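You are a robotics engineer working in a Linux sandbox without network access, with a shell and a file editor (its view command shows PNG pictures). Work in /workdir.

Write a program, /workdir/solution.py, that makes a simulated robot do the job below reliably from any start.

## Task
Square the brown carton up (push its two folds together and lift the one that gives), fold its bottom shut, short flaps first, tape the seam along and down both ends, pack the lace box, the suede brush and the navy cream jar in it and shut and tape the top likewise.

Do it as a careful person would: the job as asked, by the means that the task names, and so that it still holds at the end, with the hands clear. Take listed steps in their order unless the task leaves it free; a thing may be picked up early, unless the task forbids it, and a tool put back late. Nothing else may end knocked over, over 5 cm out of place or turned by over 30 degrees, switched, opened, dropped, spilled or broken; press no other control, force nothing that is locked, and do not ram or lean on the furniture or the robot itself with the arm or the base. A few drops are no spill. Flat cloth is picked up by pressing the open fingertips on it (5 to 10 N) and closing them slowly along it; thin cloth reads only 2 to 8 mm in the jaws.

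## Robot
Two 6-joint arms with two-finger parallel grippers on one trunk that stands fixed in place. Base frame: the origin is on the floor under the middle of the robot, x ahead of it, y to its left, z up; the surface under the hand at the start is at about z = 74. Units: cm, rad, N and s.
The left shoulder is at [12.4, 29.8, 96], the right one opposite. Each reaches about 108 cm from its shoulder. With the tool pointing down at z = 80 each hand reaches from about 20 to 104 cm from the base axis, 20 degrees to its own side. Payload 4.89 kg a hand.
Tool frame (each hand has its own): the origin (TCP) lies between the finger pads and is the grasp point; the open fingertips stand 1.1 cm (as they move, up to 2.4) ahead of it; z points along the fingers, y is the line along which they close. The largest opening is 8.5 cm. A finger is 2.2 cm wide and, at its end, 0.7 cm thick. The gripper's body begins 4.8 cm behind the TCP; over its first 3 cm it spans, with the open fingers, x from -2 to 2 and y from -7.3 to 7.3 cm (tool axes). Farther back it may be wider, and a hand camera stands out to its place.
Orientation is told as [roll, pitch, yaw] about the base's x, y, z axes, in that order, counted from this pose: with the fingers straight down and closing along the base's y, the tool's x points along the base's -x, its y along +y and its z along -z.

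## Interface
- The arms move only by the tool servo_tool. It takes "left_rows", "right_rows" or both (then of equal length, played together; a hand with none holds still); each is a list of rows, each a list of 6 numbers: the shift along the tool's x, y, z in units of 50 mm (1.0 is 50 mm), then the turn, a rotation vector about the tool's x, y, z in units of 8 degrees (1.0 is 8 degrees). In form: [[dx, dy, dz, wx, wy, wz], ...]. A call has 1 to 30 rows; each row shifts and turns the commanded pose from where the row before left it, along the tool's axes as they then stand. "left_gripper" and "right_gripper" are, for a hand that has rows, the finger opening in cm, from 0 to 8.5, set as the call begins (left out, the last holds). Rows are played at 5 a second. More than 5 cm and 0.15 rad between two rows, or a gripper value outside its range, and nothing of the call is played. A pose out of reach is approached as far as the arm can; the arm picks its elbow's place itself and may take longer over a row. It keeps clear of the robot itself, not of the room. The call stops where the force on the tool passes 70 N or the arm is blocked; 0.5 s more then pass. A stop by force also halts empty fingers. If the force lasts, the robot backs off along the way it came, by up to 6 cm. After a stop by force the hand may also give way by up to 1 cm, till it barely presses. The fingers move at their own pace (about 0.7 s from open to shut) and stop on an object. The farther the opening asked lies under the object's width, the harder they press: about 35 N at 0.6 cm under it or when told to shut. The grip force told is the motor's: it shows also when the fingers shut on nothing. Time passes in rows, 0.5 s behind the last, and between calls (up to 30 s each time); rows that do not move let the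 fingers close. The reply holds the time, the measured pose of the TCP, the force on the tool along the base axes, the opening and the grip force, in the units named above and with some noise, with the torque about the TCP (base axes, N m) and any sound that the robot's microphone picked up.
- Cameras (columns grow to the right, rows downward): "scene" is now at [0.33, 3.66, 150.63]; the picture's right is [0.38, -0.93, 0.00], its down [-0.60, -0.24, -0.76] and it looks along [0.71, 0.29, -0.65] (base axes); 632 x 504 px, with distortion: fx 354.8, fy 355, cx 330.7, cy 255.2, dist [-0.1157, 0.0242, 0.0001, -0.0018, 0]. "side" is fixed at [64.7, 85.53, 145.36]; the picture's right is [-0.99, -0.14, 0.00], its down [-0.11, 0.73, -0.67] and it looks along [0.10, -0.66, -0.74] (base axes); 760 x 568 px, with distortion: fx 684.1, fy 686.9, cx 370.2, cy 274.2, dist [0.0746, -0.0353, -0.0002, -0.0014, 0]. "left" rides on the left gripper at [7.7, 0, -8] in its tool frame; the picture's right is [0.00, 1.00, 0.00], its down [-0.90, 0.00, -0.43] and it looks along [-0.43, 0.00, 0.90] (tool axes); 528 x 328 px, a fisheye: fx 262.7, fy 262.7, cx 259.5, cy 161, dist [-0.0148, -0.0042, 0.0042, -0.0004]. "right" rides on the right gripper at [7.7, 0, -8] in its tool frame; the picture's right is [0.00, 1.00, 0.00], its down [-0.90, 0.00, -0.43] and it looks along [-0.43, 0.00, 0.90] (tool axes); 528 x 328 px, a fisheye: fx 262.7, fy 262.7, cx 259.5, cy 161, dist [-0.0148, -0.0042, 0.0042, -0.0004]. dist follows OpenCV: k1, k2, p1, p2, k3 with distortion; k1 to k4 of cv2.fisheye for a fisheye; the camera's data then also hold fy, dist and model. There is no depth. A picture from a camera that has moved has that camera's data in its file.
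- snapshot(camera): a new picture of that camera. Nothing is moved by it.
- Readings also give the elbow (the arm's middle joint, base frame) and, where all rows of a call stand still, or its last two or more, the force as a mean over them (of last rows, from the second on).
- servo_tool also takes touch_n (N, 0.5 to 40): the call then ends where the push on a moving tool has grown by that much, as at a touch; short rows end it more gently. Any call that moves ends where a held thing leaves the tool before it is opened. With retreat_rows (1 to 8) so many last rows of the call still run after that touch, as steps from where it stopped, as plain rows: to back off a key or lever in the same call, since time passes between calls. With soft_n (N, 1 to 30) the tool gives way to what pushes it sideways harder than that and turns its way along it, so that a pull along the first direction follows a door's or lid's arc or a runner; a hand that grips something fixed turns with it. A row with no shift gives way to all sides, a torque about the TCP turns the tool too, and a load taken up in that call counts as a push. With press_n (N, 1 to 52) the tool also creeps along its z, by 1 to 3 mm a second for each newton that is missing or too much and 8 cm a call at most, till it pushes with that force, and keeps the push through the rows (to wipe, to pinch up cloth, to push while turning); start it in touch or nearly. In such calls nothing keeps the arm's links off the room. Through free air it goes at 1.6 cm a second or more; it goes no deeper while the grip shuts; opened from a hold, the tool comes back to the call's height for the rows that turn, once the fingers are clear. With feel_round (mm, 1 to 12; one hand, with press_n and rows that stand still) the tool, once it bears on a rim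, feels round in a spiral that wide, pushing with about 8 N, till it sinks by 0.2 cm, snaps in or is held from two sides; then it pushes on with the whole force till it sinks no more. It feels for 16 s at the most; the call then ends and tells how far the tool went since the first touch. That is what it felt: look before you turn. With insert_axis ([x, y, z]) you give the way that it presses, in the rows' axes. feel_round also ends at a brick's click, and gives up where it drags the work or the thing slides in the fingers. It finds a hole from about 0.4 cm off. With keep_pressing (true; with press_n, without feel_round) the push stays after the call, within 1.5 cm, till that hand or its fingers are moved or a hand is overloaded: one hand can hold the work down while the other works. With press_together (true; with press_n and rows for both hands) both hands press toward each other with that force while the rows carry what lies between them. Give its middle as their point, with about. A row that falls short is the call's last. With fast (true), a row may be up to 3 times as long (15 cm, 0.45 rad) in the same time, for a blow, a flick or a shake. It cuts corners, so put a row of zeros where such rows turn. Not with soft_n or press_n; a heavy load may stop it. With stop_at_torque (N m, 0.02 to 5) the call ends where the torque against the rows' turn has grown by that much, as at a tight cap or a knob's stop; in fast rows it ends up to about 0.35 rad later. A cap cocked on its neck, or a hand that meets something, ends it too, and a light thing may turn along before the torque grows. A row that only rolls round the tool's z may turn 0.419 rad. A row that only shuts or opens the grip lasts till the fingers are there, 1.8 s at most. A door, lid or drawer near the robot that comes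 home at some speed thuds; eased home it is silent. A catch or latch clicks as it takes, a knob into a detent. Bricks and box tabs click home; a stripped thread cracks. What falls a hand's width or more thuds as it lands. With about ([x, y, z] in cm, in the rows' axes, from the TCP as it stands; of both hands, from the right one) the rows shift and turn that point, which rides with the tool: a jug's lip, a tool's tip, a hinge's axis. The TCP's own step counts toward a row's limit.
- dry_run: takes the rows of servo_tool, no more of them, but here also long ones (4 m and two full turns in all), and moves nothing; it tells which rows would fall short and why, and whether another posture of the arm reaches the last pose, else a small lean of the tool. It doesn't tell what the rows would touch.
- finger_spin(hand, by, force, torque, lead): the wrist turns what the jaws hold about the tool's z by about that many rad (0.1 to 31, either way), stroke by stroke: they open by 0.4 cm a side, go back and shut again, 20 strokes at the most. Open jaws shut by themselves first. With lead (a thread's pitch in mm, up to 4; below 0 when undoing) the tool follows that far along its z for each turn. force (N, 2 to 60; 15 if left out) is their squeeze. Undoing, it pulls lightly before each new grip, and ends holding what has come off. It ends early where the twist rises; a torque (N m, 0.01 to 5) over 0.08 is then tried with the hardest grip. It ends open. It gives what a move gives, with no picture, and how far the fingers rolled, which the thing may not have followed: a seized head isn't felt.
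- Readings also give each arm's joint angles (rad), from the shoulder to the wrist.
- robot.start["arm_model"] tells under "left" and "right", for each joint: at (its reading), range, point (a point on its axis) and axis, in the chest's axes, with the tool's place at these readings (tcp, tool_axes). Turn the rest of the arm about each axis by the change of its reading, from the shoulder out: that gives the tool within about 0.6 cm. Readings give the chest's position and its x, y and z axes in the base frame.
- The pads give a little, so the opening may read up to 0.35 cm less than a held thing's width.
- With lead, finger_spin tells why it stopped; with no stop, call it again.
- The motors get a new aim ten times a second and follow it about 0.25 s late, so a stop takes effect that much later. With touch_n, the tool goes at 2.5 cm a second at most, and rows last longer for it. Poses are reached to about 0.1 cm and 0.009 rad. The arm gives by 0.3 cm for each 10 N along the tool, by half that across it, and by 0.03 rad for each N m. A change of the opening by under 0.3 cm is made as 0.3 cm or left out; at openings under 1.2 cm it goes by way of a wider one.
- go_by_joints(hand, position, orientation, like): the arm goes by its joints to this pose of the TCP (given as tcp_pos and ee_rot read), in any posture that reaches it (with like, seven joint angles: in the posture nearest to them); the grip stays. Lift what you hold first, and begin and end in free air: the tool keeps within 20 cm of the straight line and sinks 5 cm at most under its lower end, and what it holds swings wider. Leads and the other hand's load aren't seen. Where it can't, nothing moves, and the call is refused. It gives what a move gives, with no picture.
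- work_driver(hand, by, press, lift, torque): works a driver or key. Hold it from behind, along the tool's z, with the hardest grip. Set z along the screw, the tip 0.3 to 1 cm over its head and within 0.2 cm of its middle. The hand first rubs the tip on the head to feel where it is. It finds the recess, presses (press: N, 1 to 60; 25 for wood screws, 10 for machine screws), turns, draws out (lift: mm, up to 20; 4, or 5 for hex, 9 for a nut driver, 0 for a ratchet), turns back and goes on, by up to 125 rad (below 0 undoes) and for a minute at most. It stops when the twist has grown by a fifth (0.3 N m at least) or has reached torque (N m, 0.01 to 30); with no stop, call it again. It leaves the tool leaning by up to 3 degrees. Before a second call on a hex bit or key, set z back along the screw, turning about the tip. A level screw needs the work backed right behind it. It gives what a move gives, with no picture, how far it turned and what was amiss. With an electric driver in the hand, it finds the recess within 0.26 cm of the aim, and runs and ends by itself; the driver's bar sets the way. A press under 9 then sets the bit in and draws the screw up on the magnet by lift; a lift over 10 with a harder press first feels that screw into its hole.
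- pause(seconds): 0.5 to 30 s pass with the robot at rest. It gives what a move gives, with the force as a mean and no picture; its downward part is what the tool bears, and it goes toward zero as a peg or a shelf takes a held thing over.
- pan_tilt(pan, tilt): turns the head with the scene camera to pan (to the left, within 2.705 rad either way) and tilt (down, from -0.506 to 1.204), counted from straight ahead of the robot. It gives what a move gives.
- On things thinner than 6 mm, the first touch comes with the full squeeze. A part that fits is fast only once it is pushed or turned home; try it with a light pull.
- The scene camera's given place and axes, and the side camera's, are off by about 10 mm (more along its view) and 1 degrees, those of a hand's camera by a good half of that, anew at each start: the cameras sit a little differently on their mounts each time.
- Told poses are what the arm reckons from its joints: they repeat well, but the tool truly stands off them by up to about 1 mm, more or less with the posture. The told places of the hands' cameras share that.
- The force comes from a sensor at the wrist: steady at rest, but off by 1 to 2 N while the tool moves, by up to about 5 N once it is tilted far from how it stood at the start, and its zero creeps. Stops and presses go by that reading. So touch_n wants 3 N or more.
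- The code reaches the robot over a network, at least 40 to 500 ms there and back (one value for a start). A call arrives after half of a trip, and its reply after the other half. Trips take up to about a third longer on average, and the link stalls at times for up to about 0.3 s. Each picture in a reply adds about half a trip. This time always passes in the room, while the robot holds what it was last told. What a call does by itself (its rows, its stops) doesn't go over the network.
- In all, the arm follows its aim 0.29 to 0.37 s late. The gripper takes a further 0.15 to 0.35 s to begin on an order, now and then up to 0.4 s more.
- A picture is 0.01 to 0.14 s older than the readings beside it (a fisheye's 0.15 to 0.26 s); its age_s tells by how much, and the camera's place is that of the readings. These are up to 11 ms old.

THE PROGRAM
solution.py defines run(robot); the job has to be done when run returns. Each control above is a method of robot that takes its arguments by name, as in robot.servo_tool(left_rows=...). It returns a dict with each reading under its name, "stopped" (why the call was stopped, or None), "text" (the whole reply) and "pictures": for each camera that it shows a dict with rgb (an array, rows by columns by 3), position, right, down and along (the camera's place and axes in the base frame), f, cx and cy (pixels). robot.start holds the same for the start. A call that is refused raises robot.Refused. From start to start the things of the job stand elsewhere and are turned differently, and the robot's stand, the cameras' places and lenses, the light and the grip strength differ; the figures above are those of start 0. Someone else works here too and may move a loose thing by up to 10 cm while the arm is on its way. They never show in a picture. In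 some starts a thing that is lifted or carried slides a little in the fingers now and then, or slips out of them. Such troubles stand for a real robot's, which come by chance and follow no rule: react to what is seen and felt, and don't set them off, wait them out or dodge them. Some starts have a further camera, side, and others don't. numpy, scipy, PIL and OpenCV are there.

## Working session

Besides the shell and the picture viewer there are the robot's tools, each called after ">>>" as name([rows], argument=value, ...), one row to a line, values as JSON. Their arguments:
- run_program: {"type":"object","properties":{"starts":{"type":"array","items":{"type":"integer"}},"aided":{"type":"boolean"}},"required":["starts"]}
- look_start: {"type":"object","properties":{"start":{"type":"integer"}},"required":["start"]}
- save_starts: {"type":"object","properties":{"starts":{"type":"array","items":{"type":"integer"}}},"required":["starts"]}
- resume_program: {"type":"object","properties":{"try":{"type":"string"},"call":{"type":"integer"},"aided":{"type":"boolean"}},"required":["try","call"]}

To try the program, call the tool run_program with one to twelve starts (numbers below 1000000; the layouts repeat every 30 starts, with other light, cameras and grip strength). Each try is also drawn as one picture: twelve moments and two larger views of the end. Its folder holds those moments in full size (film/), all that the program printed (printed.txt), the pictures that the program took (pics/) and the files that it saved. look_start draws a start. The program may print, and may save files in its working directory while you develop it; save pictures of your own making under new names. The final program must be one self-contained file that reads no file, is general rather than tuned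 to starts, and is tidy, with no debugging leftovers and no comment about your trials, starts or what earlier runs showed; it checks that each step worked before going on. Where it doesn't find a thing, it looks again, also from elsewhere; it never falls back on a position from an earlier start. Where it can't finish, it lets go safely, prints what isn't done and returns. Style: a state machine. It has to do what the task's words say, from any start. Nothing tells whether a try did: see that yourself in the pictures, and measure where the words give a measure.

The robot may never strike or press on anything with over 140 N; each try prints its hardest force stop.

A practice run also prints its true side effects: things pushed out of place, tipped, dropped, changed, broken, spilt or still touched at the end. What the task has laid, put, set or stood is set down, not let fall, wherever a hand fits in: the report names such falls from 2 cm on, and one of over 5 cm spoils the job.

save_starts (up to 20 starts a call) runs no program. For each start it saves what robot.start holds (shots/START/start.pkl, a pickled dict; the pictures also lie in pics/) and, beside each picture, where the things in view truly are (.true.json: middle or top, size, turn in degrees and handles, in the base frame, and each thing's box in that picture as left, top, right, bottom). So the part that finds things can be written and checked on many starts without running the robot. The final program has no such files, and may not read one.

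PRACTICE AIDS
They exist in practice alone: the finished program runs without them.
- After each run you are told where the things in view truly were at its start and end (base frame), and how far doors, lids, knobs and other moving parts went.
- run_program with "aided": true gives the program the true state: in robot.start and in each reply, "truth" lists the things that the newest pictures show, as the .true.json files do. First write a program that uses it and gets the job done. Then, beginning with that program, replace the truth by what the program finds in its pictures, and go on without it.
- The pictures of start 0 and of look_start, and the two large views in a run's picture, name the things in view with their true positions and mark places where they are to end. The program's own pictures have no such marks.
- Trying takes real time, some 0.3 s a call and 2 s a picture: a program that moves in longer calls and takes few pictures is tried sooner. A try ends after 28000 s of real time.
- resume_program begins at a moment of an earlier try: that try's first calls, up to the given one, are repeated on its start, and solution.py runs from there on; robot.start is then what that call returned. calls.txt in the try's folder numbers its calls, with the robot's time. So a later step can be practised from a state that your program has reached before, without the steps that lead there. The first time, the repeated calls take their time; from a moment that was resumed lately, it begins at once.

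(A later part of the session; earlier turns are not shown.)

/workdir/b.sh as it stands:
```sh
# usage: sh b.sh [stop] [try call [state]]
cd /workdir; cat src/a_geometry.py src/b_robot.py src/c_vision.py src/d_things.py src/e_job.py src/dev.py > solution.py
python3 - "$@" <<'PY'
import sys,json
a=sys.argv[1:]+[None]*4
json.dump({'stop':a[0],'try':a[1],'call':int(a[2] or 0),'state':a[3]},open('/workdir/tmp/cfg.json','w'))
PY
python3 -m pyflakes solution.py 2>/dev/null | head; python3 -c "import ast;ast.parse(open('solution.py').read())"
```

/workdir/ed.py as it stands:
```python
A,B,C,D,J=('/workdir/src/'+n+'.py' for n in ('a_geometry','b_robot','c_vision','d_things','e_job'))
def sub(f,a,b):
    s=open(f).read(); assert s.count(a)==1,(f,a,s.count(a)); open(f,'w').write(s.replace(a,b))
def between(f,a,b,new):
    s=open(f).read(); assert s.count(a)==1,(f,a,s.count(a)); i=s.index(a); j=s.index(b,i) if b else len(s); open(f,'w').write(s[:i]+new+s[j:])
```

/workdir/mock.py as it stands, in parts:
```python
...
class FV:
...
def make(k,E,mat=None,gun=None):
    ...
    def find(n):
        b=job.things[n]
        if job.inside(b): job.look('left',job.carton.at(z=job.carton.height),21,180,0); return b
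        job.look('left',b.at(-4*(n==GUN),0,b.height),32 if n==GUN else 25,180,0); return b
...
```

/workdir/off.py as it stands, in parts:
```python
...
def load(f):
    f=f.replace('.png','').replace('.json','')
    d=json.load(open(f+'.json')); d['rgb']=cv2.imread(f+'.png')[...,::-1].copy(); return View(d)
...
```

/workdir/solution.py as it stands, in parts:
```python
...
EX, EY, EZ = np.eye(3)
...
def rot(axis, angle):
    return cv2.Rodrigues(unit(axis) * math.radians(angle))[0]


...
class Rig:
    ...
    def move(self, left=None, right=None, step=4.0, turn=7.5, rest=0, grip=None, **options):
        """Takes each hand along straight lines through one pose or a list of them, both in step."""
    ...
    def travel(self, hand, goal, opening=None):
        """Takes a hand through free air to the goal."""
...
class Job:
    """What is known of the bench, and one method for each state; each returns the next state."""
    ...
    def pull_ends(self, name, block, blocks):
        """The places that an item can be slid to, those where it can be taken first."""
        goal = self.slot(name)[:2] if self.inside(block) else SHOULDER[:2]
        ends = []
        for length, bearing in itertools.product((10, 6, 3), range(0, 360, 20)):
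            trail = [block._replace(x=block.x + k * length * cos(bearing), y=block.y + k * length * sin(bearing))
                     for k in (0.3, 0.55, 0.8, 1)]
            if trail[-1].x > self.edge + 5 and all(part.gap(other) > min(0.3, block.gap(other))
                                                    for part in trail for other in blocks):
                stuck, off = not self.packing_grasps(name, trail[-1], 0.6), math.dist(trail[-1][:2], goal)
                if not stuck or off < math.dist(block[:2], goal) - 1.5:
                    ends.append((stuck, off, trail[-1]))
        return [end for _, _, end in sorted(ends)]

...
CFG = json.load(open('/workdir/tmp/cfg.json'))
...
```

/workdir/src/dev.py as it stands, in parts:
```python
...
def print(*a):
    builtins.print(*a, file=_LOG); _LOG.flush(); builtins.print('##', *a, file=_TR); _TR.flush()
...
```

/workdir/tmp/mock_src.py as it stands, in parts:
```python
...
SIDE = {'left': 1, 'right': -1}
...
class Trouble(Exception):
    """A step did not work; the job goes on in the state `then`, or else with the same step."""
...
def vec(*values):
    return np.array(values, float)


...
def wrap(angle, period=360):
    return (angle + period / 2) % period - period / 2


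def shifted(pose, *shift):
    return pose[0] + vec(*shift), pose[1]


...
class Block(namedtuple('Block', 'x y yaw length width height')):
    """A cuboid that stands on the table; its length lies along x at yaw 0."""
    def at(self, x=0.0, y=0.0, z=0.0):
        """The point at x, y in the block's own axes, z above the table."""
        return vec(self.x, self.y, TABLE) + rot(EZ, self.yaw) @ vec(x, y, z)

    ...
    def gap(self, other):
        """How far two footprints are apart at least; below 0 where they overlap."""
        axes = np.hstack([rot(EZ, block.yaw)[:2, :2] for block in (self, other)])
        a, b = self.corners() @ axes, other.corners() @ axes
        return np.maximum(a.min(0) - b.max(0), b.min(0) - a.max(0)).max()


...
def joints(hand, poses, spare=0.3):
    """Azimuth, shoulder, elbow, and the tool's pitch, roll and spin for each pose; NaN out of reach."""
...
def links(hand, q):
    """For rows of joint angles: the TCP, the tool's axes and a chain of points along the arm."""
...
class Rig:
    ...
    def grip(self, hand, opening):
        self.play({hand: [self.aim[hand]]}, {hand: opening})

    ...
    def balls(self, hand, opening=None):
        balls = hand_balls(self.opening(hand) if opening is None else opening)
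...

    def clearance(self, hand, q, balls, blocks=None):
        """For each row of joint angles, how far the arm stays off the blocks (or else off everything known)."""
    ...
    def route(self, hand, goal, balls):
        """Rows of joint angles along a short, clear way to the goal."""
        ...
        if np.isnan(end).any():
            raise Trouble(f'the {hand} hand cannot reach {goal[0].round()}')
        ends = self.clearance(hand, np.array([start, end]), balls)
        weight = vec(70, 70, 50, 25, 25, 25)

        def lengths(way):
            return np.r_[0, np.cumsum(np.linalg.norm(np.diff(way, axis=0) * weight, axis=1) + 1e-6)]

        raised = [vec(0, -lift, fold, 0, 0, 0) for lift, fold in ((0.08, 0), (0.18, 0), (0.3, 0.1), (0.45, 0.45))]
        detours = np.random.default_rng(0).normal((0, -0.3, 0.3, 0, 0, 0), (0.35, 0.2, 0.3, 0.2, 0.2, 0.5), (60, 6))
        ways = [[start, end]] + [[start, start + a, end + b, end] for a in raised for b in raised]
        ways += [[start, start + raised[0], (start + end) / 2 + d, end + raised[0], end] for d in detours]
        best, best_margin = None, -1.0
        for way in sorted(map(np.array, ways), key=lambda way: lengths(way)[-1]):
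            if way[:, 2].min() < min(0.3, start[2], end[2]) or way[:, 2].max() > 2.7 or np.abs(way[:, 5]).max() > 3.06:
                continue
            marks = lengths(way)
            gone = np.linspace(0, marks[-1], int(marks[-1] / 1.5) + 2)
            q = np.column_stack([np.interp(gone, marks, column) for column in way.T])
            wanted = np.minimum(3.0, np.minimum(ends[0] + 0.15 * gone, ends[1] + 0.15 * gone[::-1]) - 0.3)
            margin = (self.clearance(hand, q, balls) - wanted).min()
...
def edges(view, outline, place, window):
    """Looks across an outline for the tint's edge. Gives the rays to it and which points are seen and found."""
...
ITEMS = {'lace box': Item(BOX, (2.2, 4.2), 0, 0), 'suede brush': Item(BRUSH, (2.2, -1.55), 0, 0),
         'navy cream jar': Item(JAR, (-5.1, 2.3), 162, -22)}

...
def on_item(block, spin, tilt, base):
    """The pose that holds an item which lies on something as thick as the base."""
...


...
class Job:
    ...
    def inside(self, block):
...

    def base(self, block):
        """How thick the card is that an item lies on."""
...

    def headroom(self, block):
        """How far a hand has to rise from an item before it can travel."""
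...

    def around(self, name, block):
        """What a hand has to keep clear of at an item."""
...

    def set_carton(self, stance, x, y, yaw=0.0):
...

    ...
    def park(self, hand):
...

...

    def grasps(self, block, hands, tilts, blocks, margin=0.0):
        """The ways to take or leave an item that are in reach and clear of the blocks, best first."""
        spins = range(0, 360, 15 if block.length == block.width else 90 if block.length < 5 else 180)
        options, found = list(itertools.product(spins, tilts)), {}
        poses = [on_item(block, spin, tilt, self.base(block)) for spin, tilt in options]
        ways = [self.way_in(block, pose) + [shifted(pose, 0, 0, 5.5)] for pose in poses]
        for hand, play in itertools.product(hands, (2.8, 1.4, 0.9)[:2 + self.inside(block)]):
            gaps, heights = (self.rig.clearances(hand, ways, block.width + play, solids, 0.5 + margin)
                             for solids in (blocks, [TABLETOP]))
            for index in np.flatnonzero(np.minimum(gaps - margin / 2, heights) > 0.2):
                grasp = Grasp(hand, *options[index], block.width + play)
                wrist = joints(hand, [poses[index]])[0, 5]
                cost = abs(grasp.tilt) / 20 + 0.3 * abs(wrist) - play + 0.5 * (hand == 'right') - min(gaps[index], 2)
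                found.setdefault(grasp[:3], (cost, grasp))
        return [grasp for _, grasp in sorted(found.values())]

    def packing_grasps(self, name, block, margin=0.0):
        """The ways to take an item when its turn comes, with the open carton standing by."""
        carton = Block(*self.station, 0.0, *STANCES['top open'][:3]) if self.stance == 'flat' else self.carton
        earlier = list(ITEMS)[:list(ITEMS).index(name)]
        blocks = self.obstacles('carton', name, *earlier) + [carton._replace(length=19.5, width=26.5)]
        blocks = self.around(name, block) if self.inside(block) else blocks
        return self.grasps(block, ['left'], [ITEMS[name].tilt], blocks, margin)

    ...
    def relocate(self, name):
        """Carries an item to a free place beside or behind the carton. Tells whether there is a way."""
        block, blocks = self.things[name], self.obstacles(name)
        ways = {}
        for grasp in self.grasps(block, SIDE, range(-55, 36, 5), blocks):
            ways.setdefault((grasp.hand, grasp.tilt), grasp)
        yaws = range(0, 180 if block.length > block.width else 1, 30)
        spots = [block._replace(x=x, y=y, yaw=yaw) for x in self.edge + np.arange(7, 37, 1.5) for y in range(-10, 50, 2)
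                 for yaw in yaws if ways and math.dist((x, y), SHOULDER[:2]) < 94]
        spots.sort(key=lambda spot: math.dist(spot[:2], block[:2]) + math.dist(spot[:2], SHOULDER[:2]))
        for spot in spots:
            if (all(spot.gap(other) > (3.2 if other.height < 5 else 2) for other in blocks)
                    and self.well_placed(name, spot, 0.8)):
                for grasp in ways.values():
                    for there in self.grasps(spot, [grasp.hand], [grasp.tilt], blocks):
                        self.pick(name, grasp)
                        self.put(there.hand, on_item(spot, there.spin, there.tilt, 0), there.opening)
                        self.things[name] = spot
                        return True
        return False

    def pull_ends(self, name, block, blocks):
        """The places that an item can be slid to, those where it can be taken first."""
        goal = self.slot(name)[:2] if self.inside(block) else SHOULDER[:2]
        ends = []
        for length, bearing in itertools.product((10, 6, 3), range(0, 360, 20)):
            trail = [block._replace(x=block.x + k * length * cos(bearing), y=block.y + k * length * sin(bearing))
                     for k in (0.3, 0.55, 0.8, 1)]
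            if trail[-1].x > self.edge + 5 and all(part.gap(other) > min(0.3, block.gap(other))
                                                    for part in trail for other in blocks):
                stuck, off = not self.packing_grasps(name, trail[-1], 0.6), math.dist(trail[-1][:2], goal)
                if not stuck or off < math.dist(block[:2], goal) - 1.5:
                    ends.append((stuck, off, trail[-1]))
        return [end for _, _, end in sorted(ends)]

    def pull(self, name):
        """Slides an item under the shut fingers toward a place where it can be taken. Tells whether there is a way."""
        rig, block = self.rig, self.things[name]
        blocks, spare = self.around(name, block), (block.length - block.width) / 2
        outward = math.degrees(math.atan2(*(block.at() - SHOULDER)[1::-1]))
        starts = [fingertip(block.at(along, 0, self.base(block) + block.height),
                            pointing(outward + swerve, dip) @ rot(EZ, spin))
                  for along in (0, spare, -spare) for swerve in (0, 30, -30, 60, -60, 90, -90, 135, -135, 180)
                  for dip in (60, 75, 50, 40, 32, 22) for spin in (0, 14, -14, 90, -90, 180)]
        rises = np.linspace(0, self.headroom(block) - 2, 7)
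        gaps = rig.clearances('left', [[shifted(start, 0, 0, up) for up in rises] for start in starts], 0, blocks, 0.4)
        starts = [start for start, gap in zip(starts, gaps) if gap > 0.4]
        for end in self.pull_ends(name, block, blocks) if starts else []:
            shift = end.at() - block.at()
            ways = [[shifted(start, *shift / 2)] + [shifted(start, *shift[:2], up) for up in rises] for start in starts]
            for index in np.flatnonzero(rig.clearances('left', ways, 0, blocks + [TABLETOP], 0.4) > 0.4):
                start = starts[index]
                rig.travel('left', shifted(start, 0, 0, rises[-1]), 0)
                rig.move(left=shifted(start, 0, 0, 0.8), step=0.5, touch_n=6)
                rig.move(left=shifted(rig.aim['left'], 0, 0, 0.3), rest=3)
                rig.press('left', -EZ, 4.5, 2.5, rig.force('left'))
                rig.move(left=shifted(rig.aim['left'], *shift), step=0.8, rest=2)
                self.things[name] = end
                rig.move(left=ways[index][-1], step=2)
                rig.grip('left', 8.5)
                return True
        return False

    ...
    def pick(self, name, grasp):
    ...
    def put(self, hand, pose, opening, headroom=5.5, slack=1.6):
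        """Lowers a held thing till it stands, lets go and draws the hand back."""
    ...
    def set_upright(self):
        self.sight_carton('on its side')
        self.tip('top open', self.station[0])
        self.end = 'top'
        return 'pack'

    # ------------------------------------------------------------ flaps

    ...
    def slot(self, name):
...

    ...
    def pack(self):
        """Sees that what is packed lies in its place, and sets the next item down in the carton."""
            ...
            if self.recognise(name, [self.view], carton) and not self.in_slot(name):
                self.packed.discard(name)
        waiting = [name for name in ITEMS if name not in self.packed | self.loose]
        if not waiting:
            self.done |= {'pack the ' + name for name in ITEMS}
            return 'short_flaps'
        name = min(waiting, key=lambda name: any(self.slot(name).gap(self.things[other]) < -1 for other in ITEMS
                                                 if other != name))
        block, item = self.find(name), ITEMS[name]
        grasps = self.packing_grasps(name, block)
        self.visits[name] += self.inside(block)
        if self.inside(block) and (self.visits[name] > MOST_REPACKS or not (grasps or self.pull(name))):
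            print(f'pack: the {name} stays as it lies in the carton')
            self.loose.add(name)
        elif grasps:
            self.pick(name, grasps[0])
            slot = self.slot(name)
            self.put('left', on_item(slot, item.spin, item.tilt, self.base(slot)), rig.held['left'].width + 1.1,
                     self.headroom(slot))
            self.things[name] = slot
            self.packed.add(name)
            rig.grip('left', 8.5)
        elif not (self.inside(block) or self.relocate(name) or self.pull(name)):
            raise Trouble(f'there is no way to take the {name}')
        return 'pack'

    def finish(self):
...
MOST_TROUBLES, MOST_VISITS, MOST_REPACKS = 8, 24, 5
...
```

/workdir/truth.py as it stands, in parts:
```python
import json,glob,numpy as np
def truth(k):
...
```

```bash
cd /workdir; cat > tmp/mk.py <<'E'
import sys
_a=sys.argv; sys.argv=['x','none']
s=open('/workdir/mock.py').read().split("if __name__=='__main__':")[0]; exec(s); sys.argv=_a
ES=pickle.load(open('/workdir/tmp/edges.pkl','rb'))
def at_pack(k,**things):
    E,mat=ES[k]; m,job=make(k,E,mat); job.end='top'; job.set_carton('top open',*job.station)
    job.park('right'); job.park('left')
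    for n in ITEMS:
        w=n.split()[-1]
        if w in things: job.things[n]=job.things[n]._replace(**dict(zip(('x','y','yaw'),things[w])))
        else: job.things[n]=job.slot(n); job.packed.add(n)
    return m,job
E
cat > tmp/t1.py <<'E'
exec(open('/workdir/tmp/mk.py').read())
for k,j in ((14,(85.2,18,0)),(16,(91.7,20,0)),(0,(85.2,14,0))):
    m,job=at_pack(k,jar=j); n='navy cream jar'; b=job.find(n); G=job.packing_grasps(n,b); print(k,G[:4]); job.pick(n,G[0])
    rig=job.rig; sl=job.slot(n); goal=shifted(on_item(sl,162,-22,0.6),0,0,21)
    st,en=joints('left',[rig.aim['left'],goal]); print(st*1,en, rig.clearance('left',np.array([st,en]),rig.balls('left')))
    try:
        q=rig.route('left',goal,rig.balls('left')); print(links('left',q)[0][::6].T, rig.clearance('left',q,rig.balls('left'))[::6])
    except Trouble as e: print(e)
E
python3 tmp/t1.py
```

```text
14 [Grasp(hand='left', spin=225, tilt=-22, opening=7.6), Grasp(hand='left', spin=105, tilt=-22, opening=7.6), Grasp(hand='left', spin=90, tilt=-22, opening=7.6), Grasp(hand='left', spin=240, tilt=-22, opening=7.6)]
[-0.   1.1  0.6  0.3 -0.3 -2.3] [0.  0.5 1.3 0.4 0.1 2.8] [3.1 2.2]
the left hand finds no clear way to [64. 34. 99.]
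16 [Grasp(hand='left', spin=255, tilt=-22, opening=7.6), Grasp(hand='left', spin=270, tilt=-22, opening=7.6)]
[ 0.   1.2  0.5  0.1 -0.4 -1.9] [-0.   0.6  1.1  0.4  0.1  2.9] [2.3 2.2]
the left hand finds no clear way to [69. 30. 99.]
0 [Grasp(hand='left', spin=75, tilt=-22, opening=7.6), Grasp(hand='left', spin=90, tilt=-22, opening=7.6), Grasp(hand='left', spin=225, tilt=-22, opening=7.6), Grasp(hand='left', spin=60, tilt=-22, opening=7.6)]
[-0.3  1.   0.8  0.   0.4  1.6] [0.  0.5 1.3 0.4 0.1 2.8] [4.6 2.2]
[[ 85.2  83.6  81.8  79.7  77.4  74.9  72.6  69.6  65.9  61.8]
 [ 14.   14.   13.4  12.9  12.6  13.7  19.8  25.4  30.1  34.1]
 [ 83.1  90.8  95.5  99.9 104.2 107.2 105.9 104.9 104.1 103.7]] [ 4.6  3.9  5.   6.4  9.5 11.6  8.9  7.9  7.1  6.7]
```

```bash
cd /workdir; cat > tmp/t1.py <<'E'
exec(open('/workdir/tmp/mk.py').read())
for k,j in ((14,(85.2,18,0)),):
    m,job=at_pack(k,jar=j); n='navy cream jar'; b=job.find(n); G=job.packing_grasps(n,b); job.pick(n,G[0])
    rig=job.rig; sl=job.slot(n); goal=shifted(on_item(sl,162,-22,0.6),0,0,21)
    st,en=joints('left',[rig.aim['left'],goal])
    for a in ((0.18,0),(0.3,0.1),(0.45,0.45)):
        a=vec(0,-a[0],a[1],0,0,0); way=np.array([st,st+a,en+vec(0,-0.18,0,0,0,0),en]); q=np.column_stack([np.interp(np.linspace(0,3,19),range(4),c) for c in way.T])
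        print(links('left',q)[0].T); print(rig.clearance('left',q,rig.balls('left'))); print(rig.clearance('left',q,rig.balls('left'),[job.carton]))
E
python3 tmp/t1.py
```

```text
[[ 85.2  84.8  84.3  83.8  83.2  82.5  81.8  78.7  75.2  71.3  67.1  62.6  58.   59.1  60.2  61.2  62.2  63.2  64.1]
 [ 18.   18.   18.   18.1  18.1  18.1  18.2  21.1  23.9  26.6  29.2  31.7  34.   34.1  34.1  34.2  34.2  34.3  34.3]
 [ 83.1  85.4  87.7  90.   92.2  94.5  96.7  99.4 101.9 104.2 106.1 107.7 108.9 107.4 105.8 104.2 102.6 100.9  99.2]]
[ 3.1  2.7  2.2  1.7  1.1  0.8  2.1  2.5  5.2  7.5  9.3 10.8 12.1 10.4  8.8  7.2  5.6  3.9  2.2]
[ 3.1  2.7  2.2  1.7  1.1  0.8  2.1  2.5  5.2  7.5  9.3 10.8 12.1 10.4  8.8  7.2  5.6  3.9  2.2]
[[ 85.2  84.4  83.5  82.4  81.2  79.9  78.5  75.7  72.6  69.2  65.6  61.9  58.   59.1  60.2  61.2  62.2  63.2  64.1]
 [ 18.   18.   18.1  18.1  18.2  18.3  18.3  21.2  23.9  26.6  29.2  31.7  34.   34.1  34.1  34.2  34.2  34.3  34.3]
 [ 83.1  86.3  89.4  92.5  95.5  98.5 101.4 103.  104.6 105.9 107.1 108.1 108.9 107.4 105.8 104.2 102.6 100.9  99.2]]
[ 3.1  2.3  1.4  0.3  1.1  2.1  4.5  6.1  7.8  9.3 10.4 11.2 12.1 10.4  8.8  7.2  5.6  3.9  2.2]
[ 3.1  2.3  1.4  0.3  1.1  2.1  4.5  6.1  7.8  9.3 10.4 11.2 12.1 10.4  8.8  7.2  5.6  3.9  2.2]
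[[ 85.2  83.7  82.   80.   77.9  75.7  73.2  71.   68.7  66.2  63.5  60.8  58.   59.1  60.2  61.2  62.2  63.2  64.1]
 [ 18.   18.1  18.2  18.3  18.4  18.5  18.6  21.3  24.   26.6  29.2  31.7  34.   34.1  34.1  34.2  34.2  34.3  34.3]
 [ 83.1  85.9  88.6  91.2  93.6  95.8  97.8  99.8 101.7 103.6 105.4 107.2 108.9 107.4 105.8 104.2 102.6 100.9  99.2]]
[ 3.1  1.6 -0.1 -1.5 -1.3 -0.8  1.   2.8  4.9  6.9  8.6 10.3 12.1 10.4  8.8  7.2  5.6  3.9  2.2]
[ 3.1  1.6 -0.1 -1.5 -1.3 -0.8  1.   2.8  4.9  6.9  8.6 10.3 12.1 10.4  8.8  7.2  5.6  3.9  2.2]
```

```bash
cd /workdir; cat > tmp/e3.py <<'E'
from ed import *
between(B,"        raised = [vec(0, -lift","        best, best_margin",'''        def above(pose, q):
            lifted = joints(hand, [shifted(pose, -back, 0, up) for back, up in ((0, 9), (0, 18), (3, 18))])
            raised = [q + (0, -lift, fold, 0, 0, 0) for lift, fold in ((0.08, 0), (0.18, 0), (0.3, 0.1), (0.45, 0.45))]
            return raised + list(lifted[~np.isnan(lifted).any(1)])

        firsts, lasts = above(self.aim[hand], start), above(goal, end)
        detours = np.random.default_rng(0).normal((0, -0.3, 0.3, 0, 0, 0), (0.35, 0.2, 0.3, 0.2, 0.2, 0.5), (60, 6))
        ways = [[start, end]] + [[start, first, last, end] for first in firsts for last in lasts]
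        ways += [[start, firsts[0], (start + end) / 2 + detour, lasts[0], end] for detour in detours]
''')
sub(J,"def grasps(self, block, hands, tilts, blocks, margin=0.0):","def grasps(self, block, hands, tilts, blocks, margin=0.0, wrist=0.0):")
sub(J,"""                wrist = joints(hand, [poses[index]])[0, 5]
                cost = abs(grasp.tilt) / 20 + 0.3 * abs(wrist) - play""","""                twist = abs(joints(hand, [poses[index]])[0, 5] - wrist)
                cost = abs(grasp.tilt) / 20 + 0.3 * twist - play""")
sub(J,"[ITEMS[name].tilt], blocks, margin)","[ITEMS[name].tilt], blocks, margin, math.radians(ITEMS[name].spin))")
E
python3 tmp/e3.py; cat > tmp/t2.py <<'E'
exec(open('/workdir/tmp/mk.py').read())
import builtins
rng=np.random.default_rng(int(sys.argv[2])); mode=sys.argv[1]
for trial in range(int(sys.argv[3])):
    k=int(rng.choice([0,1,7])); n=list(ITEMS)[trial%3]; E,mat=ES[k]
    m,job=make(k,E,mat); job.end='top'; job.set_carton('top open',*job.station); job.park('right'); job.park('left'); c=job.carton
    later=list(ITEMS)[trial%3+1:]
    for o in ITEMS:
        if o in later: job.things[o]=job.things[o]._replace(x=E+8 if 'brush' in o else E+27,y=c.y-27 if 'brush' in o else c.y-8,yaw=0)
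        else: job.things[o]=job.slot(o); job.packed.add(o)
    job.packed.discard(n); job.fallen.add(n); lie=ITEMS[n].lies[rng.integers(2) if 'jar' in n else 0]
    while True:
        x,y,yaw=(rng.uniform(-7,7),rng.uniform(-10,10),rng.normal(0,35)) if mode=='in' else (rng.uniform(-7,25),rng.uniform(-28,25),rng.uniform(-90,90))
        b=Block(*c.at(x,y)[:2],yaw,*lie.size)
        if job.inside(b)==(mode=='in') and all(b.gap(o)>0 for o in job.around(n,b)): break
    job.things[n]=b; seq=[]; t=time.time()
    for nm in ('relocate','pull'):
        def wr(n,f=getattr(job,nm),nm=nm):
            r=f(n); seq.append('%s%s'%(nm[:3],np.array(job.things[n][:2])-c[:2] if r else '-')); return r
        setattr(job,nm,wr)
    try:
        for _ in range(7):
            if n in job.packed|job.loose: break
            job.pack()
    except Trouble as e: seq.append('TROUBLE '+str(e))
    builtins.print(k,n[-4:],lie.size[1],vec(x,y,yaw),'OK' if n in job.packed else 'FAIL',*seq,'%.0fs'%(time.time()-t),*[(key[0],v) for key,v in m.warn.items() if 'carton' not in key[0]][:3])
E
(python3 tmp/t2.py in 0 30 > tmp/ma.txt 2>&1 &  python3 tmp/t2.py out 0 24 > tmp/mb.txt 2>&1; wait); cat tmp/ma.txt tmp/mb.txt | grep -v '^pack' | cut -c1-170
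```

```text
7  box 4.2 [-3.2 -9.2  3.7] OK pul[-2.2 -3.3] 2s
1 rush 3.6 [-1.6 -7.3 18.9] OK pul[-2.1 -4.3] 2s
7  jar 4.5 [ 1.7 -8.3 46. ] OK pul[-1.1 -7.3] pul[-4.1 -7.3] 3s
1  box 4.2 [-3.6  7.5 23. ] OK pul[-2.1  4.9] 2s
7 rush 3.6 [-2.3 -7.  15. ] OK pul[-1.8 -4. ] 2s
7  jar 4.5 [ -3.8  -9.  -15.3] OK pul[-1.5 -7. ] 2s
7  box 4.2 [ 2.4 -6.  46.2] OK pul[0.7 3.8] 2s
0 rush 3.6 [-1.9 -7.9  1.8] FAIL pul[ 1.1 -2.7] pul- 3s
7  jar 4.5 [-5.3 -4.2  9. ] OK 1s
7  box 4.2 [-1.2  6.4 -0.5] OK pul[1.1 4.4] pul[ 2.1 -1.5] 4s
1 rush 3.6 [  2.1  -4.5 -29.7] OK 0s
1  jar 4.5 [-5.2  7.3 10.5] FAIL pul- 1s
1  box 4.2 [-1.  -0.2 18. ] OK pul[1.8 0.8] 2s
1 rush 3.6 [ 2.4  9.2 -5.3] FAIL pul- 1s
7  jar 4.5 [ 1.1 -6.1 12.3] OK 1s
7  box 4.2 [  1.3  -3.6 -16.5] OK pul[2.3 2.3] 2s
1 rush 3.6 [  2.4  -6.1 -21.5] OK pul[ 1.9 -3.1] 2s
7  jar 4.5 [ -1.6  -8.7 -16.5] OK 1s
0  box 4.2 [ -1.5   7.5 -27.6] OK pul[1.5 2.3] 2s
0 rush 3.6 [ 3.  -0.8 -5.3] FAIL pul- 1s
7  jar 4.5 [-5.4 -1.9 -0.2] FAIL pul- 1s
1  box 4.2 [  0.1   5.1 -26.1] OK pul[2.3 3.1] 2s
7 rush 3.6 [ 1.2 -7.5 22.4] OK pul[ 1.7 -4.6] 2s
0  jar 4.5 [ 1.2 -7.5 14.4] OK 0s
0  box 4.2 [ -0.2   8.  -28.2] OK pul[-1.3  2.1] 2s
0 rush 3.6 [ 2.7 -3.4 23.6] OK 0s
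7  jar 4.5 [ -4.7   7.7 -10.2] OK pul[-5.2  4.7] 1s
0  box 4.2 [-3.9  1.2 -8. ] OK pul[-0.9  6.4] pul[2.1 1.2] 3s
1 rush 3.6 [ 2.7 -7.3 13.5] OK pul[ 2.2 -4.3] 1s
0  jar 4.5 [-3.4 -8.5  7.7] OK pul[-0.6 -7.5] 2s
7  box 4.2 [19.  20.4 19.2] OK rel[14.5 19.6] 1s
1 rush 3.6 [16.3  0.8 78.3] OK rel[17.5  4.3] 2s
0  jar 4.5 [ -6.9  17.4 -84. ] OK 2s
7  box 4.2 [-1.4 17.7  7.5] OK rel- pul[-4.4 22.9] 3s
7 rush 3.6 [24.4  8.3 27.1] FAIL rel- pul[16.7 14.8] TROUBLE the left hand finds no clear way to [81. 21. 99.] 3s
7  jar 4.5 [  5.4 -20.8  39.9] OK 1s
7  box 4.2 [  5.5  19.2 -49.1] OK 2s
1 rush 3.6 [ 12.9 -23.5  59.9] OK 0s
1  jar 4.5 [  0.7  18.5 -79.5] OK 1s
7  box 4.2 [ 23.1  -8.6 -71. ] FAIL rel- pul- TROUBLE there is no way to take the lace box 0s
1 rush 3.6 [ 13.1  21.1 -10.7] OK rel- pul[ 3.1 21.1] 4s
1  jar 4.5 [24.8 22.3 -7.2] OK rel[20.5 20.3] 1s
7  box 4.2 [ 22.8 -21.9  41.2] FAIL rel- pul- TROUBLE there is no way to take the lace box 1s
7 rush 3.6 [ 22.7  23.3 -87.4] OK rel- pul[12.7 23.3] 2s
0  jar 4.5 [24.1 19.2 58. ] OK rel[16. 16.] 1s
0  box 4.2 [ 22.8 -25.9  41.8] OK rel[ 13. -22.] 1s
1 rush 3.6 [ 12.7 -26.5  39.5] OK 0s
0  jar 4.8 [17.3 -0.8 77.2] OK 1s
0  box 4.2 [ 19.9 -24.5 -28. ] OK 0s
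0 rush 3.6 [  0.2 -21.4 -38.1] OK 1s
7  jar 4.5 [ 13.   22.8 -23.5] OK 1s
0  box 4.2 [ 23.2 -21.3  65.7] OK rel[ 14.5 -18. ] 1s
1 rush 3.6 [ 21.2  -0.9 -28. ] OK 0s
1  jar 4.5 [  3.1 -18.3  68.4] OK 0s
```

```bash
cd /workdir; cat > tmp/e4.py <<'E'
from ed import *
sub(B,"""        ways += [[start, firsts[0], (start + end) / 2 + detour, lasts[0], end] for detour in detours]
""","""        ways += [[start, firsts[0], start + (end - start) * part + detour, lasts[0], end]
                 for detour in detours for part in (0.1, 0.5)]
""")
sub(J,"self.grasps(block, SIDE, range(-55, 36, 5), blocks):","self.grasps(block, SIDE, range(-55, 36, 5), self.around(name, block)):")
sub(J,"itertools.product((10, 6, 3), range(0, 360, 20))","itertools.product((10, 6, 3, 1.5), range(0, 360, 20))")
sub(J,"""                stuck, off = not self.packing_grasps(name, trail[-1], 0.6), math.dist(trail[-1][:2], goal)
""","""                stuck = not self.grasps(trail[-1], ['left'], range(-30, 31, 10), blocks, 0.6)
                off = math.dist(trail[-1][:2], goal)
""")
sub(J,"def pull_ends(self, name, block, blocks):","def pull_ends(self, name, blocks):")
sub(J,"""        goal = self.slot(name)[:2] if""","""        block = self.things[name]
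        goal = self.slot(name)[:2] if""")
sub(J,"self.pull_ends(name, block, blocks)","self.pull_ends(name, blocks)")
between(J,"        block, item = self.find(name), ITEMS[name]","        return 'pack'\n\n    def finish",'''        block, item = self.find(name), ITEMS[name]
        self.visits[name] += self.inside(block)
        hopeful = self.visits[name] <= MOST_REPACKS or not self.inside(block)
        grasps = self.packing_grasps(name, block)
        if hopeful and grasps:
            self.pick(name, grasps[0])
            slot = self.slot(name)
            pose = on_item(slot, item.spin, item.tilt, self.base(slot))
            self.put('left', pose, rig.held['left'].width + 1.1, self.headroom(slot))
            self.things[name] = slot
            self.packed.add(name)
            rig.grip('left', 8.5)
        elif not (hopeful and (self.relocate(name) or self.pull(name))):
            if not self.inside(block):
                raise Trouble(f'there is no way to take the {name}')
            print(f'pack: the {name} stays as it lies in the carton')
            self.loose.add(name)
''')
E
python3 tmp/e4.py; sed -i "s/x,y,yaw=(rng.uniform(-7,7),rng.uniform(-10,10),rng.normal(0,35)) if mode=='in'/x,y,yaw=(*(rng.normal(0,rng.choice([1,3]),2)+ITEMS[n].slot),rng.normal(0,25)) if mode=='in'/" tmp/t2.py; (python3 tmp/t2.py in 1 36 > tmp/ma.txt 2>&1 &  python3 tmp/t2.py out 0 15 > tmp/mb.txt 2>&1; wait); cat tmp/ma.txt tmp/mb.txt | grep -v '^pack' | cut -c1-170
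```

```text
1  box 4.2 [ 2.6  3.7 14.5] OK 0s
0 rush 3.6 [ 3.1 -1.5 13.7] OK rel[ -3.5 -24. ] 2s
1  jar 4.5 [-5.1  2.  32.4] FAIL rel- pul- 1s
0  box 4.2 [ 2.8  4.9 52.9] OK rel[17.5  6. ] 3s
0 rush 3.6 [  2.3  -2.8 -17.1] OK 0s
0  jar 4.5 [-5.1  1.1 -7.8] OK 0s
7  box 4.2 [  2.5   3.2 -27.7] OK 0s
7 rush 3.6 [ 1.7 -1.3 19. ] OK 0s
7  jar 4.5 [-5.1  3.6 11.7] OK 1s
7  box 4.2 [ 2.5  4.1 -6.5] OK 0s
1 rush 3.6 [-0.1 -1.7  0.8] OK rel[ -3.5 -23.7] 2s
0  jar 4.5 [-5.8  2.4 -4.8] OK 0s
0  box 4.2 [  2.3   4.2 -17.9] OK 0s
1 rush 3.6 [-0.8 -5.3 14.7] OK rel[ -3.5 -23.7] 2s
0  jar 4.8 [-5.3  2.   1.4] OK 0s
7  box 4.2 [ 3.   3.9 -3.4] OK rel[14.5 15.6] 8s
0 rush 3.6 [ 1.7 -2.8 13. ] OK 0s
0  jar 4.8 [ -5.2   2.5 -18.7] OK 0s
0  box 4.2 [1.7 3.3 1.9] OK 0s
0 rush 3.6 [ 2.  -2.4 15.5] OK 0s
0  jar 4.8 [ -5.3   5.  -22.9] OK 0s
0  box 4.2 [ 3.2 -3.2 77.5] OK rel- pul[0.2 2. ] 3s
0 rush 3.6 [ 1.5 -0.7 -1. ] OK rel- pul[ 2.2 -2. ] 2s
0  jar 4.5 [-5.1  2.6 23.8] FAIL rel- pul- 1s
1  box 4.2 [ 1.9 -0.  -0.9] OK 0s
0 rush 3.6 [ 1.3 -1.9 -5.6] OK rel[ -3.5 -24. ] 2s
7  jar 4.5 [-5.3  1.8 23.5] OK 1s
7  box 4.2 [  2.2   4.7 -33.4] OK 0s
7 rush 3.6 [ -0.1  -1.3 -27.5] OK rel[ -3.5 -22.4] 2s
1  jar 4.5 [ -5.    1.5 -13.8] OK 0s
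1  box 4.2 [ 2.2  2.5 21.1] OK 0s
0 rush 3.6 [ 3.1 -1.9 20.7] OK rel[ -3.5 -24. ] 2s
0  jar 4.5 [-4.7  6.9 -0. ] FAIL rel- pul[-5.3  3.9] rel- pul- 2s
1  box 4.2 [-0.5  3.6 -2.4] OK rel[14.5 16.3] 4s
0 rush 3.6 [ 0.5 -1.4  5.9] OK rel[ -3.5 -24. ] 2s
7  jar 4.8 [-5.8  3.2  3. ] OK 0s
7  box 4.2 [19.  20.4 19.2] OK rel[14.5 19.6] 1s
1 rush 3.6 [16.3  0.8 78.3] OK rel[17.5  4.3] 2s
0  jar 4.5 [ -6.9  17.4 -84. ] OK 3s
7  box 4.2 [-1.4 17.7  7.5] OK rel- pul[-4.4 22.9] 4s
7 rush 3.6 [24.4  8.3 27.1] OK rel- pul[15.  11.8] rel[14.5 15.6] 9s ('furn5 left', 2.7)
7  jar 4.5 [  5.4 -20.8  39.9] OK 1s
7  box 4.2 [  5.5  19.2 -49.1] OK 2s
1 rush 3.6 [ 12.9 -23.5  59.9] OK 0s
1  jar 4.5 [  0.7  18.5 -79.5] OK 1s
7  box 4.2 [ 23.1  -8.6 -71. ] FAIL rel- pul- TROUBLE there is no way to take the lace box 0s
1 rush 3.6 [ 13.1  21.1 -10.7] OK rel- pul[ 3.1 21.1] 4s
1  jar 4.5 [24.8 22.3 -7.2] OK rel[20.5 20.3] 1s
7  box 4.2 [ 22.8 -21.9  41.2] FAIL rel- pul- TROUBLE there is no way to take the lace box 0s
7 rush 3.6 [ 22.7  23.3 -87.4] OK rel- pul[12.7 23.3] 2s
0  jar 4.5 [24.1 19.2 58. ] OK rel[16. 16.] 1s
```

```bash
cd /workdir; cat > tmp/e5.py <<'E'
from ed import *
between(J,"        spins = range(0, 360, 15 if block","        poses = [on_item",'''        options, found = list(itertools.product(range(0, 360, 15 if block.length < 5 else 180), tilts)), {}
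''')
sub(J,"""                twist = abs(joints(hand, [poses[index]])[0, 5] - wrist)
                cost = abs(grasp.tilt) / 20 + 0.3 * twist - play + 0.5 * (hand == 'right') - min(gaps[index], 2)
                found.setdefault(grasp[:3], (cost, grasp))
""","""                twist = abs(joints(hand, [poses[index]])[0, 5] - wrist)
                askew = abs(wrap(grasp.spin, 90)) / 15 * (block.length > block.width)
                cost = abs(grasp.tilt) / 20 + 0.3 * twist + askew - play + 0.5 * (hand == 'right') - min(gaps[index], 2)
                if askew < play:
                    found.setdefault(grasp[:3], (cost, grasp))
""")
sub(J,"for swerve in (0, 30, -30, 60, -60, 90, -90, 135, -135, 180)\n                  for dip in (60, 75, 50, 40, 32, 22)","for swerve in sorted(range(-150, 181, 30), key=abs)\n                  for dip in (60, 70, 80, 50, 40, 32, 22)")
E
python3 tmp/e5.py; cat > tmp/t3.py <<'E'
exec(open('/workdir/tmp/mk.py').read())
m,job=at_pack(1); n='navy cream jar'; c=job.carton
for yaw in (0,20,35,45,60,75):
  row=[]
  for x,y in ((-5.1,2),(-5.5,4),(-5.5,6),(-5,8),(-5.4,-2),(-5.4,-6),(-5.4,-9),(0,-7),(5,-7),(5,-9)):
    b=job.things[n]=Block(*c.at(x,y)[:2],yaw,4.8,4.5,4.8); A=job.around(n,b)
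    row.append('P' if job.packing_grasps(n,b) else 'R' if job.grasps(b,SIDE,range(-55,36,5),A) else 'u' if job.pull(n) else '-')
  print(yaw,*row)
E
time python3 tmp/t3.py
```

```text
0 P P u - P u u P u u
20 P P - - P R u P u u
35 P P - - P R u P u u
45 P P - - P u u P u u
60 P P - - P u u P u u
75 P P u - P u u P u u
real	1m56.635s
user	1m54.007s
sys	0m2.800s
```

```bash
cd /workdir; python3 - <<'E'
from ed import *
sub(J,"""part.gap(other) > min(0.3, block.gap(other))
                                                    for""","""part.gap(other) > min(0.3, block.gap(other) - 0.1)
                                                    for""")
E
cat > tmp/x7.py <<'E'

_put = Job.put; _dropped = set()
DROPS = {'A': {'lace box': ((-2, 1, 0), rot(EZ, 25) @ rot(EX, 25)), 'suede brush': ((0, -1, 0), rot(EX, 50)), 'navy cream jar': ((0.5, 0, 0), rot(EY, -25))},
         'B': {'lace box': ((-1, -8, 3), rot(EZ, -40) @ rot(EX, -50)), 'suede brush': ((-2, 1, 3), rot(EZ, 30) @ rot(EX, -65)), 'navy cream jar': ((6, -9, 2), rot(EX, 30))}}[CFG['mode']]
def _drop_put(job, hand, pose, opening, headroom=5.5, slack=1.6):
    rig = job.rig; name = rig.held[hand].name
    if name in DROPS and name not in _dropped and headroom > 10:
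        _dropped.add(name); shift, turn = DROPS[name]
        rig.travel(hand, (pose[0] + shift + (0, 0, headroom + 2), turn @ pose[1]))
        hold, rig.held[hand] = rig.held[hand], None
        rig.move(**{hand: rig.aim[hand]}, rest=6, grip={hand: 7.5}); rig.grip(hand, 1)
        rig.held[hand] = hold
        raise Trouble('test drop of ' + name)
    return _put(job, hand, pose, opening, headroom, slack)
Job.put = _drop_put
E
cat > mode.sh <<'E'
python3 - "$1" <<'PY'
import json,sys
c=json.load(open('/workdir/tmp/cfg.json')); c['mode']=sys.argv[1]; json.dump(c,open('/workdir/tmp/cfg.json','w'))
PY
E
sh b.sh short_flaps:top 040_start7 240; sh mode.sh A; cat tmp/x7.py >> solution.py
```

```text
(no output)
```

>>> resume_program(try="040_start7", call=240, aided=true)

```text
start 7: the program ran to its end; ended at 1356 s after 288 calls; force stops 0; side effects: kit brush was dropped, not set down; kit cream was dropped, not set down; suede brush was let fall 22 cm into its place; navy cream jar was let fall 22 cm into its place; picture: runs/046_start7/film.png
truly, at the start (base frame, cm): brown carton middle [84.6, 35.2, 74.2], turned -93.0 degrees; lace box middle [104.8, 4.1, 75.3], turned -177.0 degrees; brown carton inside top [80.2, 35.4, 82.8], turned -93.0 degrees; suede brush middle [88.3, 0.3, 76.0], turned 3.0 degrees; navy cream jar middle [77.2, 3.2, 76.1], turned -24.0 degrees; brown carton left bottom flap middle [75.8, 39.2, 74.9], turned to 0.0 degrees (shut 90.0, open 0.0); brown carton front bottom flap middle [75.3, 35.7, 74.2], turned to 0.0 degrees (shut 90.0, open 0.0); brown carton left wall middle [84.8, 38.7, 74.9], turned to 2.0 degrees (shut 90.0, open 0.0); brown carton right bottom flap middle [74.5, 15.2, 74.5], turned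 to -0.0 degrees (shut 90.0, open 0.0); brown carton back bottom flap middle [74.3, 18.8, 75.2], turned to 0.0 degrees (shut 90.0, open 0.0); brown carton back wall middle [83.6, 18.2, 75.2], turned to 178.0 degrees (shut 90.0, open 0.0); brown carton left top flap middle [93.8, 38.2, 74.9], turned to 0.0 degrees (shut 90.0, open 0.0)
truly, at the end (base frame, cm): brown carton middle [87.7, 22.2, 79.2], turned -88.0 degrees; lace box middle [83.5, 19.2, 76.0], turned -53.0 degrees; brown carton inside top [79.0, 21.8, 74.8], turned -88.0 degrees; suede brush middle [80.8, 13.3, 76.5], turned -16.0 degrees; navy cream jar middle [74.4, 24.1, 76.9], turned -38.0 degrees; brown carton back top flap middle [70.4, 22.1, 88.6], turned to 0.8 degrees (shut 90.0, open 0.0); brown carton left top flap middle [78.5, 34.3, 88.2], turned to 0.0 degrees (shut 90.0, open 0.0); brown carton front top flap middle [87.6, 22.2, 88.6], turned to 0.7 degrees (shut 90.0, open 0.0); brown carton right top flap middle [79.5, 10.0, 88.2], turned to -0.0 degrees (shut 90.0, open 0.0); brown carton back wall middle [70.3, 22.1, 79.2], turned to 88.0 degrees (shut 90.0, open 0.0); brown carton left wall middle [78.5, 34.3, 79.2], turned to 92.0 degrees (shut 90.0, open 0.0); brown carton right wall middle [79.4, 10.0, 79.2], turned to 92.0 degrees (shut 90.0, open 0.0); brown carton back bottom flap middle [74.6, 22.3, 74.2], turned to 90.0 degrees (shut 90.0, open 0.0); brown carton left bottom flap middle [78.5, 30.0, 74.5], turned to 89.7 degrees (shut 90.0, open 0.0); brown carton front bottom flap middle [83.4, 22.0, 74.2], turned to 90.0 degrees (shut 90.0, open 0.0); brown carton right bottom flap middle [79.4, 14.3, 74.5], turned to 89.7 degrees (shut 90.0, open 0.0)
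truly, parts that move: brown carton left bottom flap turns from 90 (shut) to 0 (open) degrees: 0 at the start, 0 to 89.9 on the way, 89.7 at the end; brown carton front bottom flap turns from 90 (shut) to 0 (open) degrees: 0 at the start, 0 to 90.2 on the way, 90 at the end; brown carton left wall turns from 90 (shut) to 0 (open) degrees: 2 at the start, 2 to 92 on the way, 92 at the end; brown carton right bottom flap turns from 90 (shut) to 0 (open) degrees: -0 at the start, -0 to 89.9 on the way, 89.7 at the end; brown carton back bottom flap turns from 90 (shut) to 0 (open) degrees: 0 at the start, 0 to 90 on the way, 90 at the end; brown carton back wall turns from 90 (shut) to 0 (open) degrees: 178 at the start, 88 to 178 on the way, 88 at the end; brown carton left top flap turns from 90 (shut) to 0 (open) degrees: 0 at the start, 0 to 0 on the way, 0 at the end; brown carton right wall turns from 90 (shut) to 0 (open) degrees: 92 at the start, 92 to 92 on the way, 92 at the end
```

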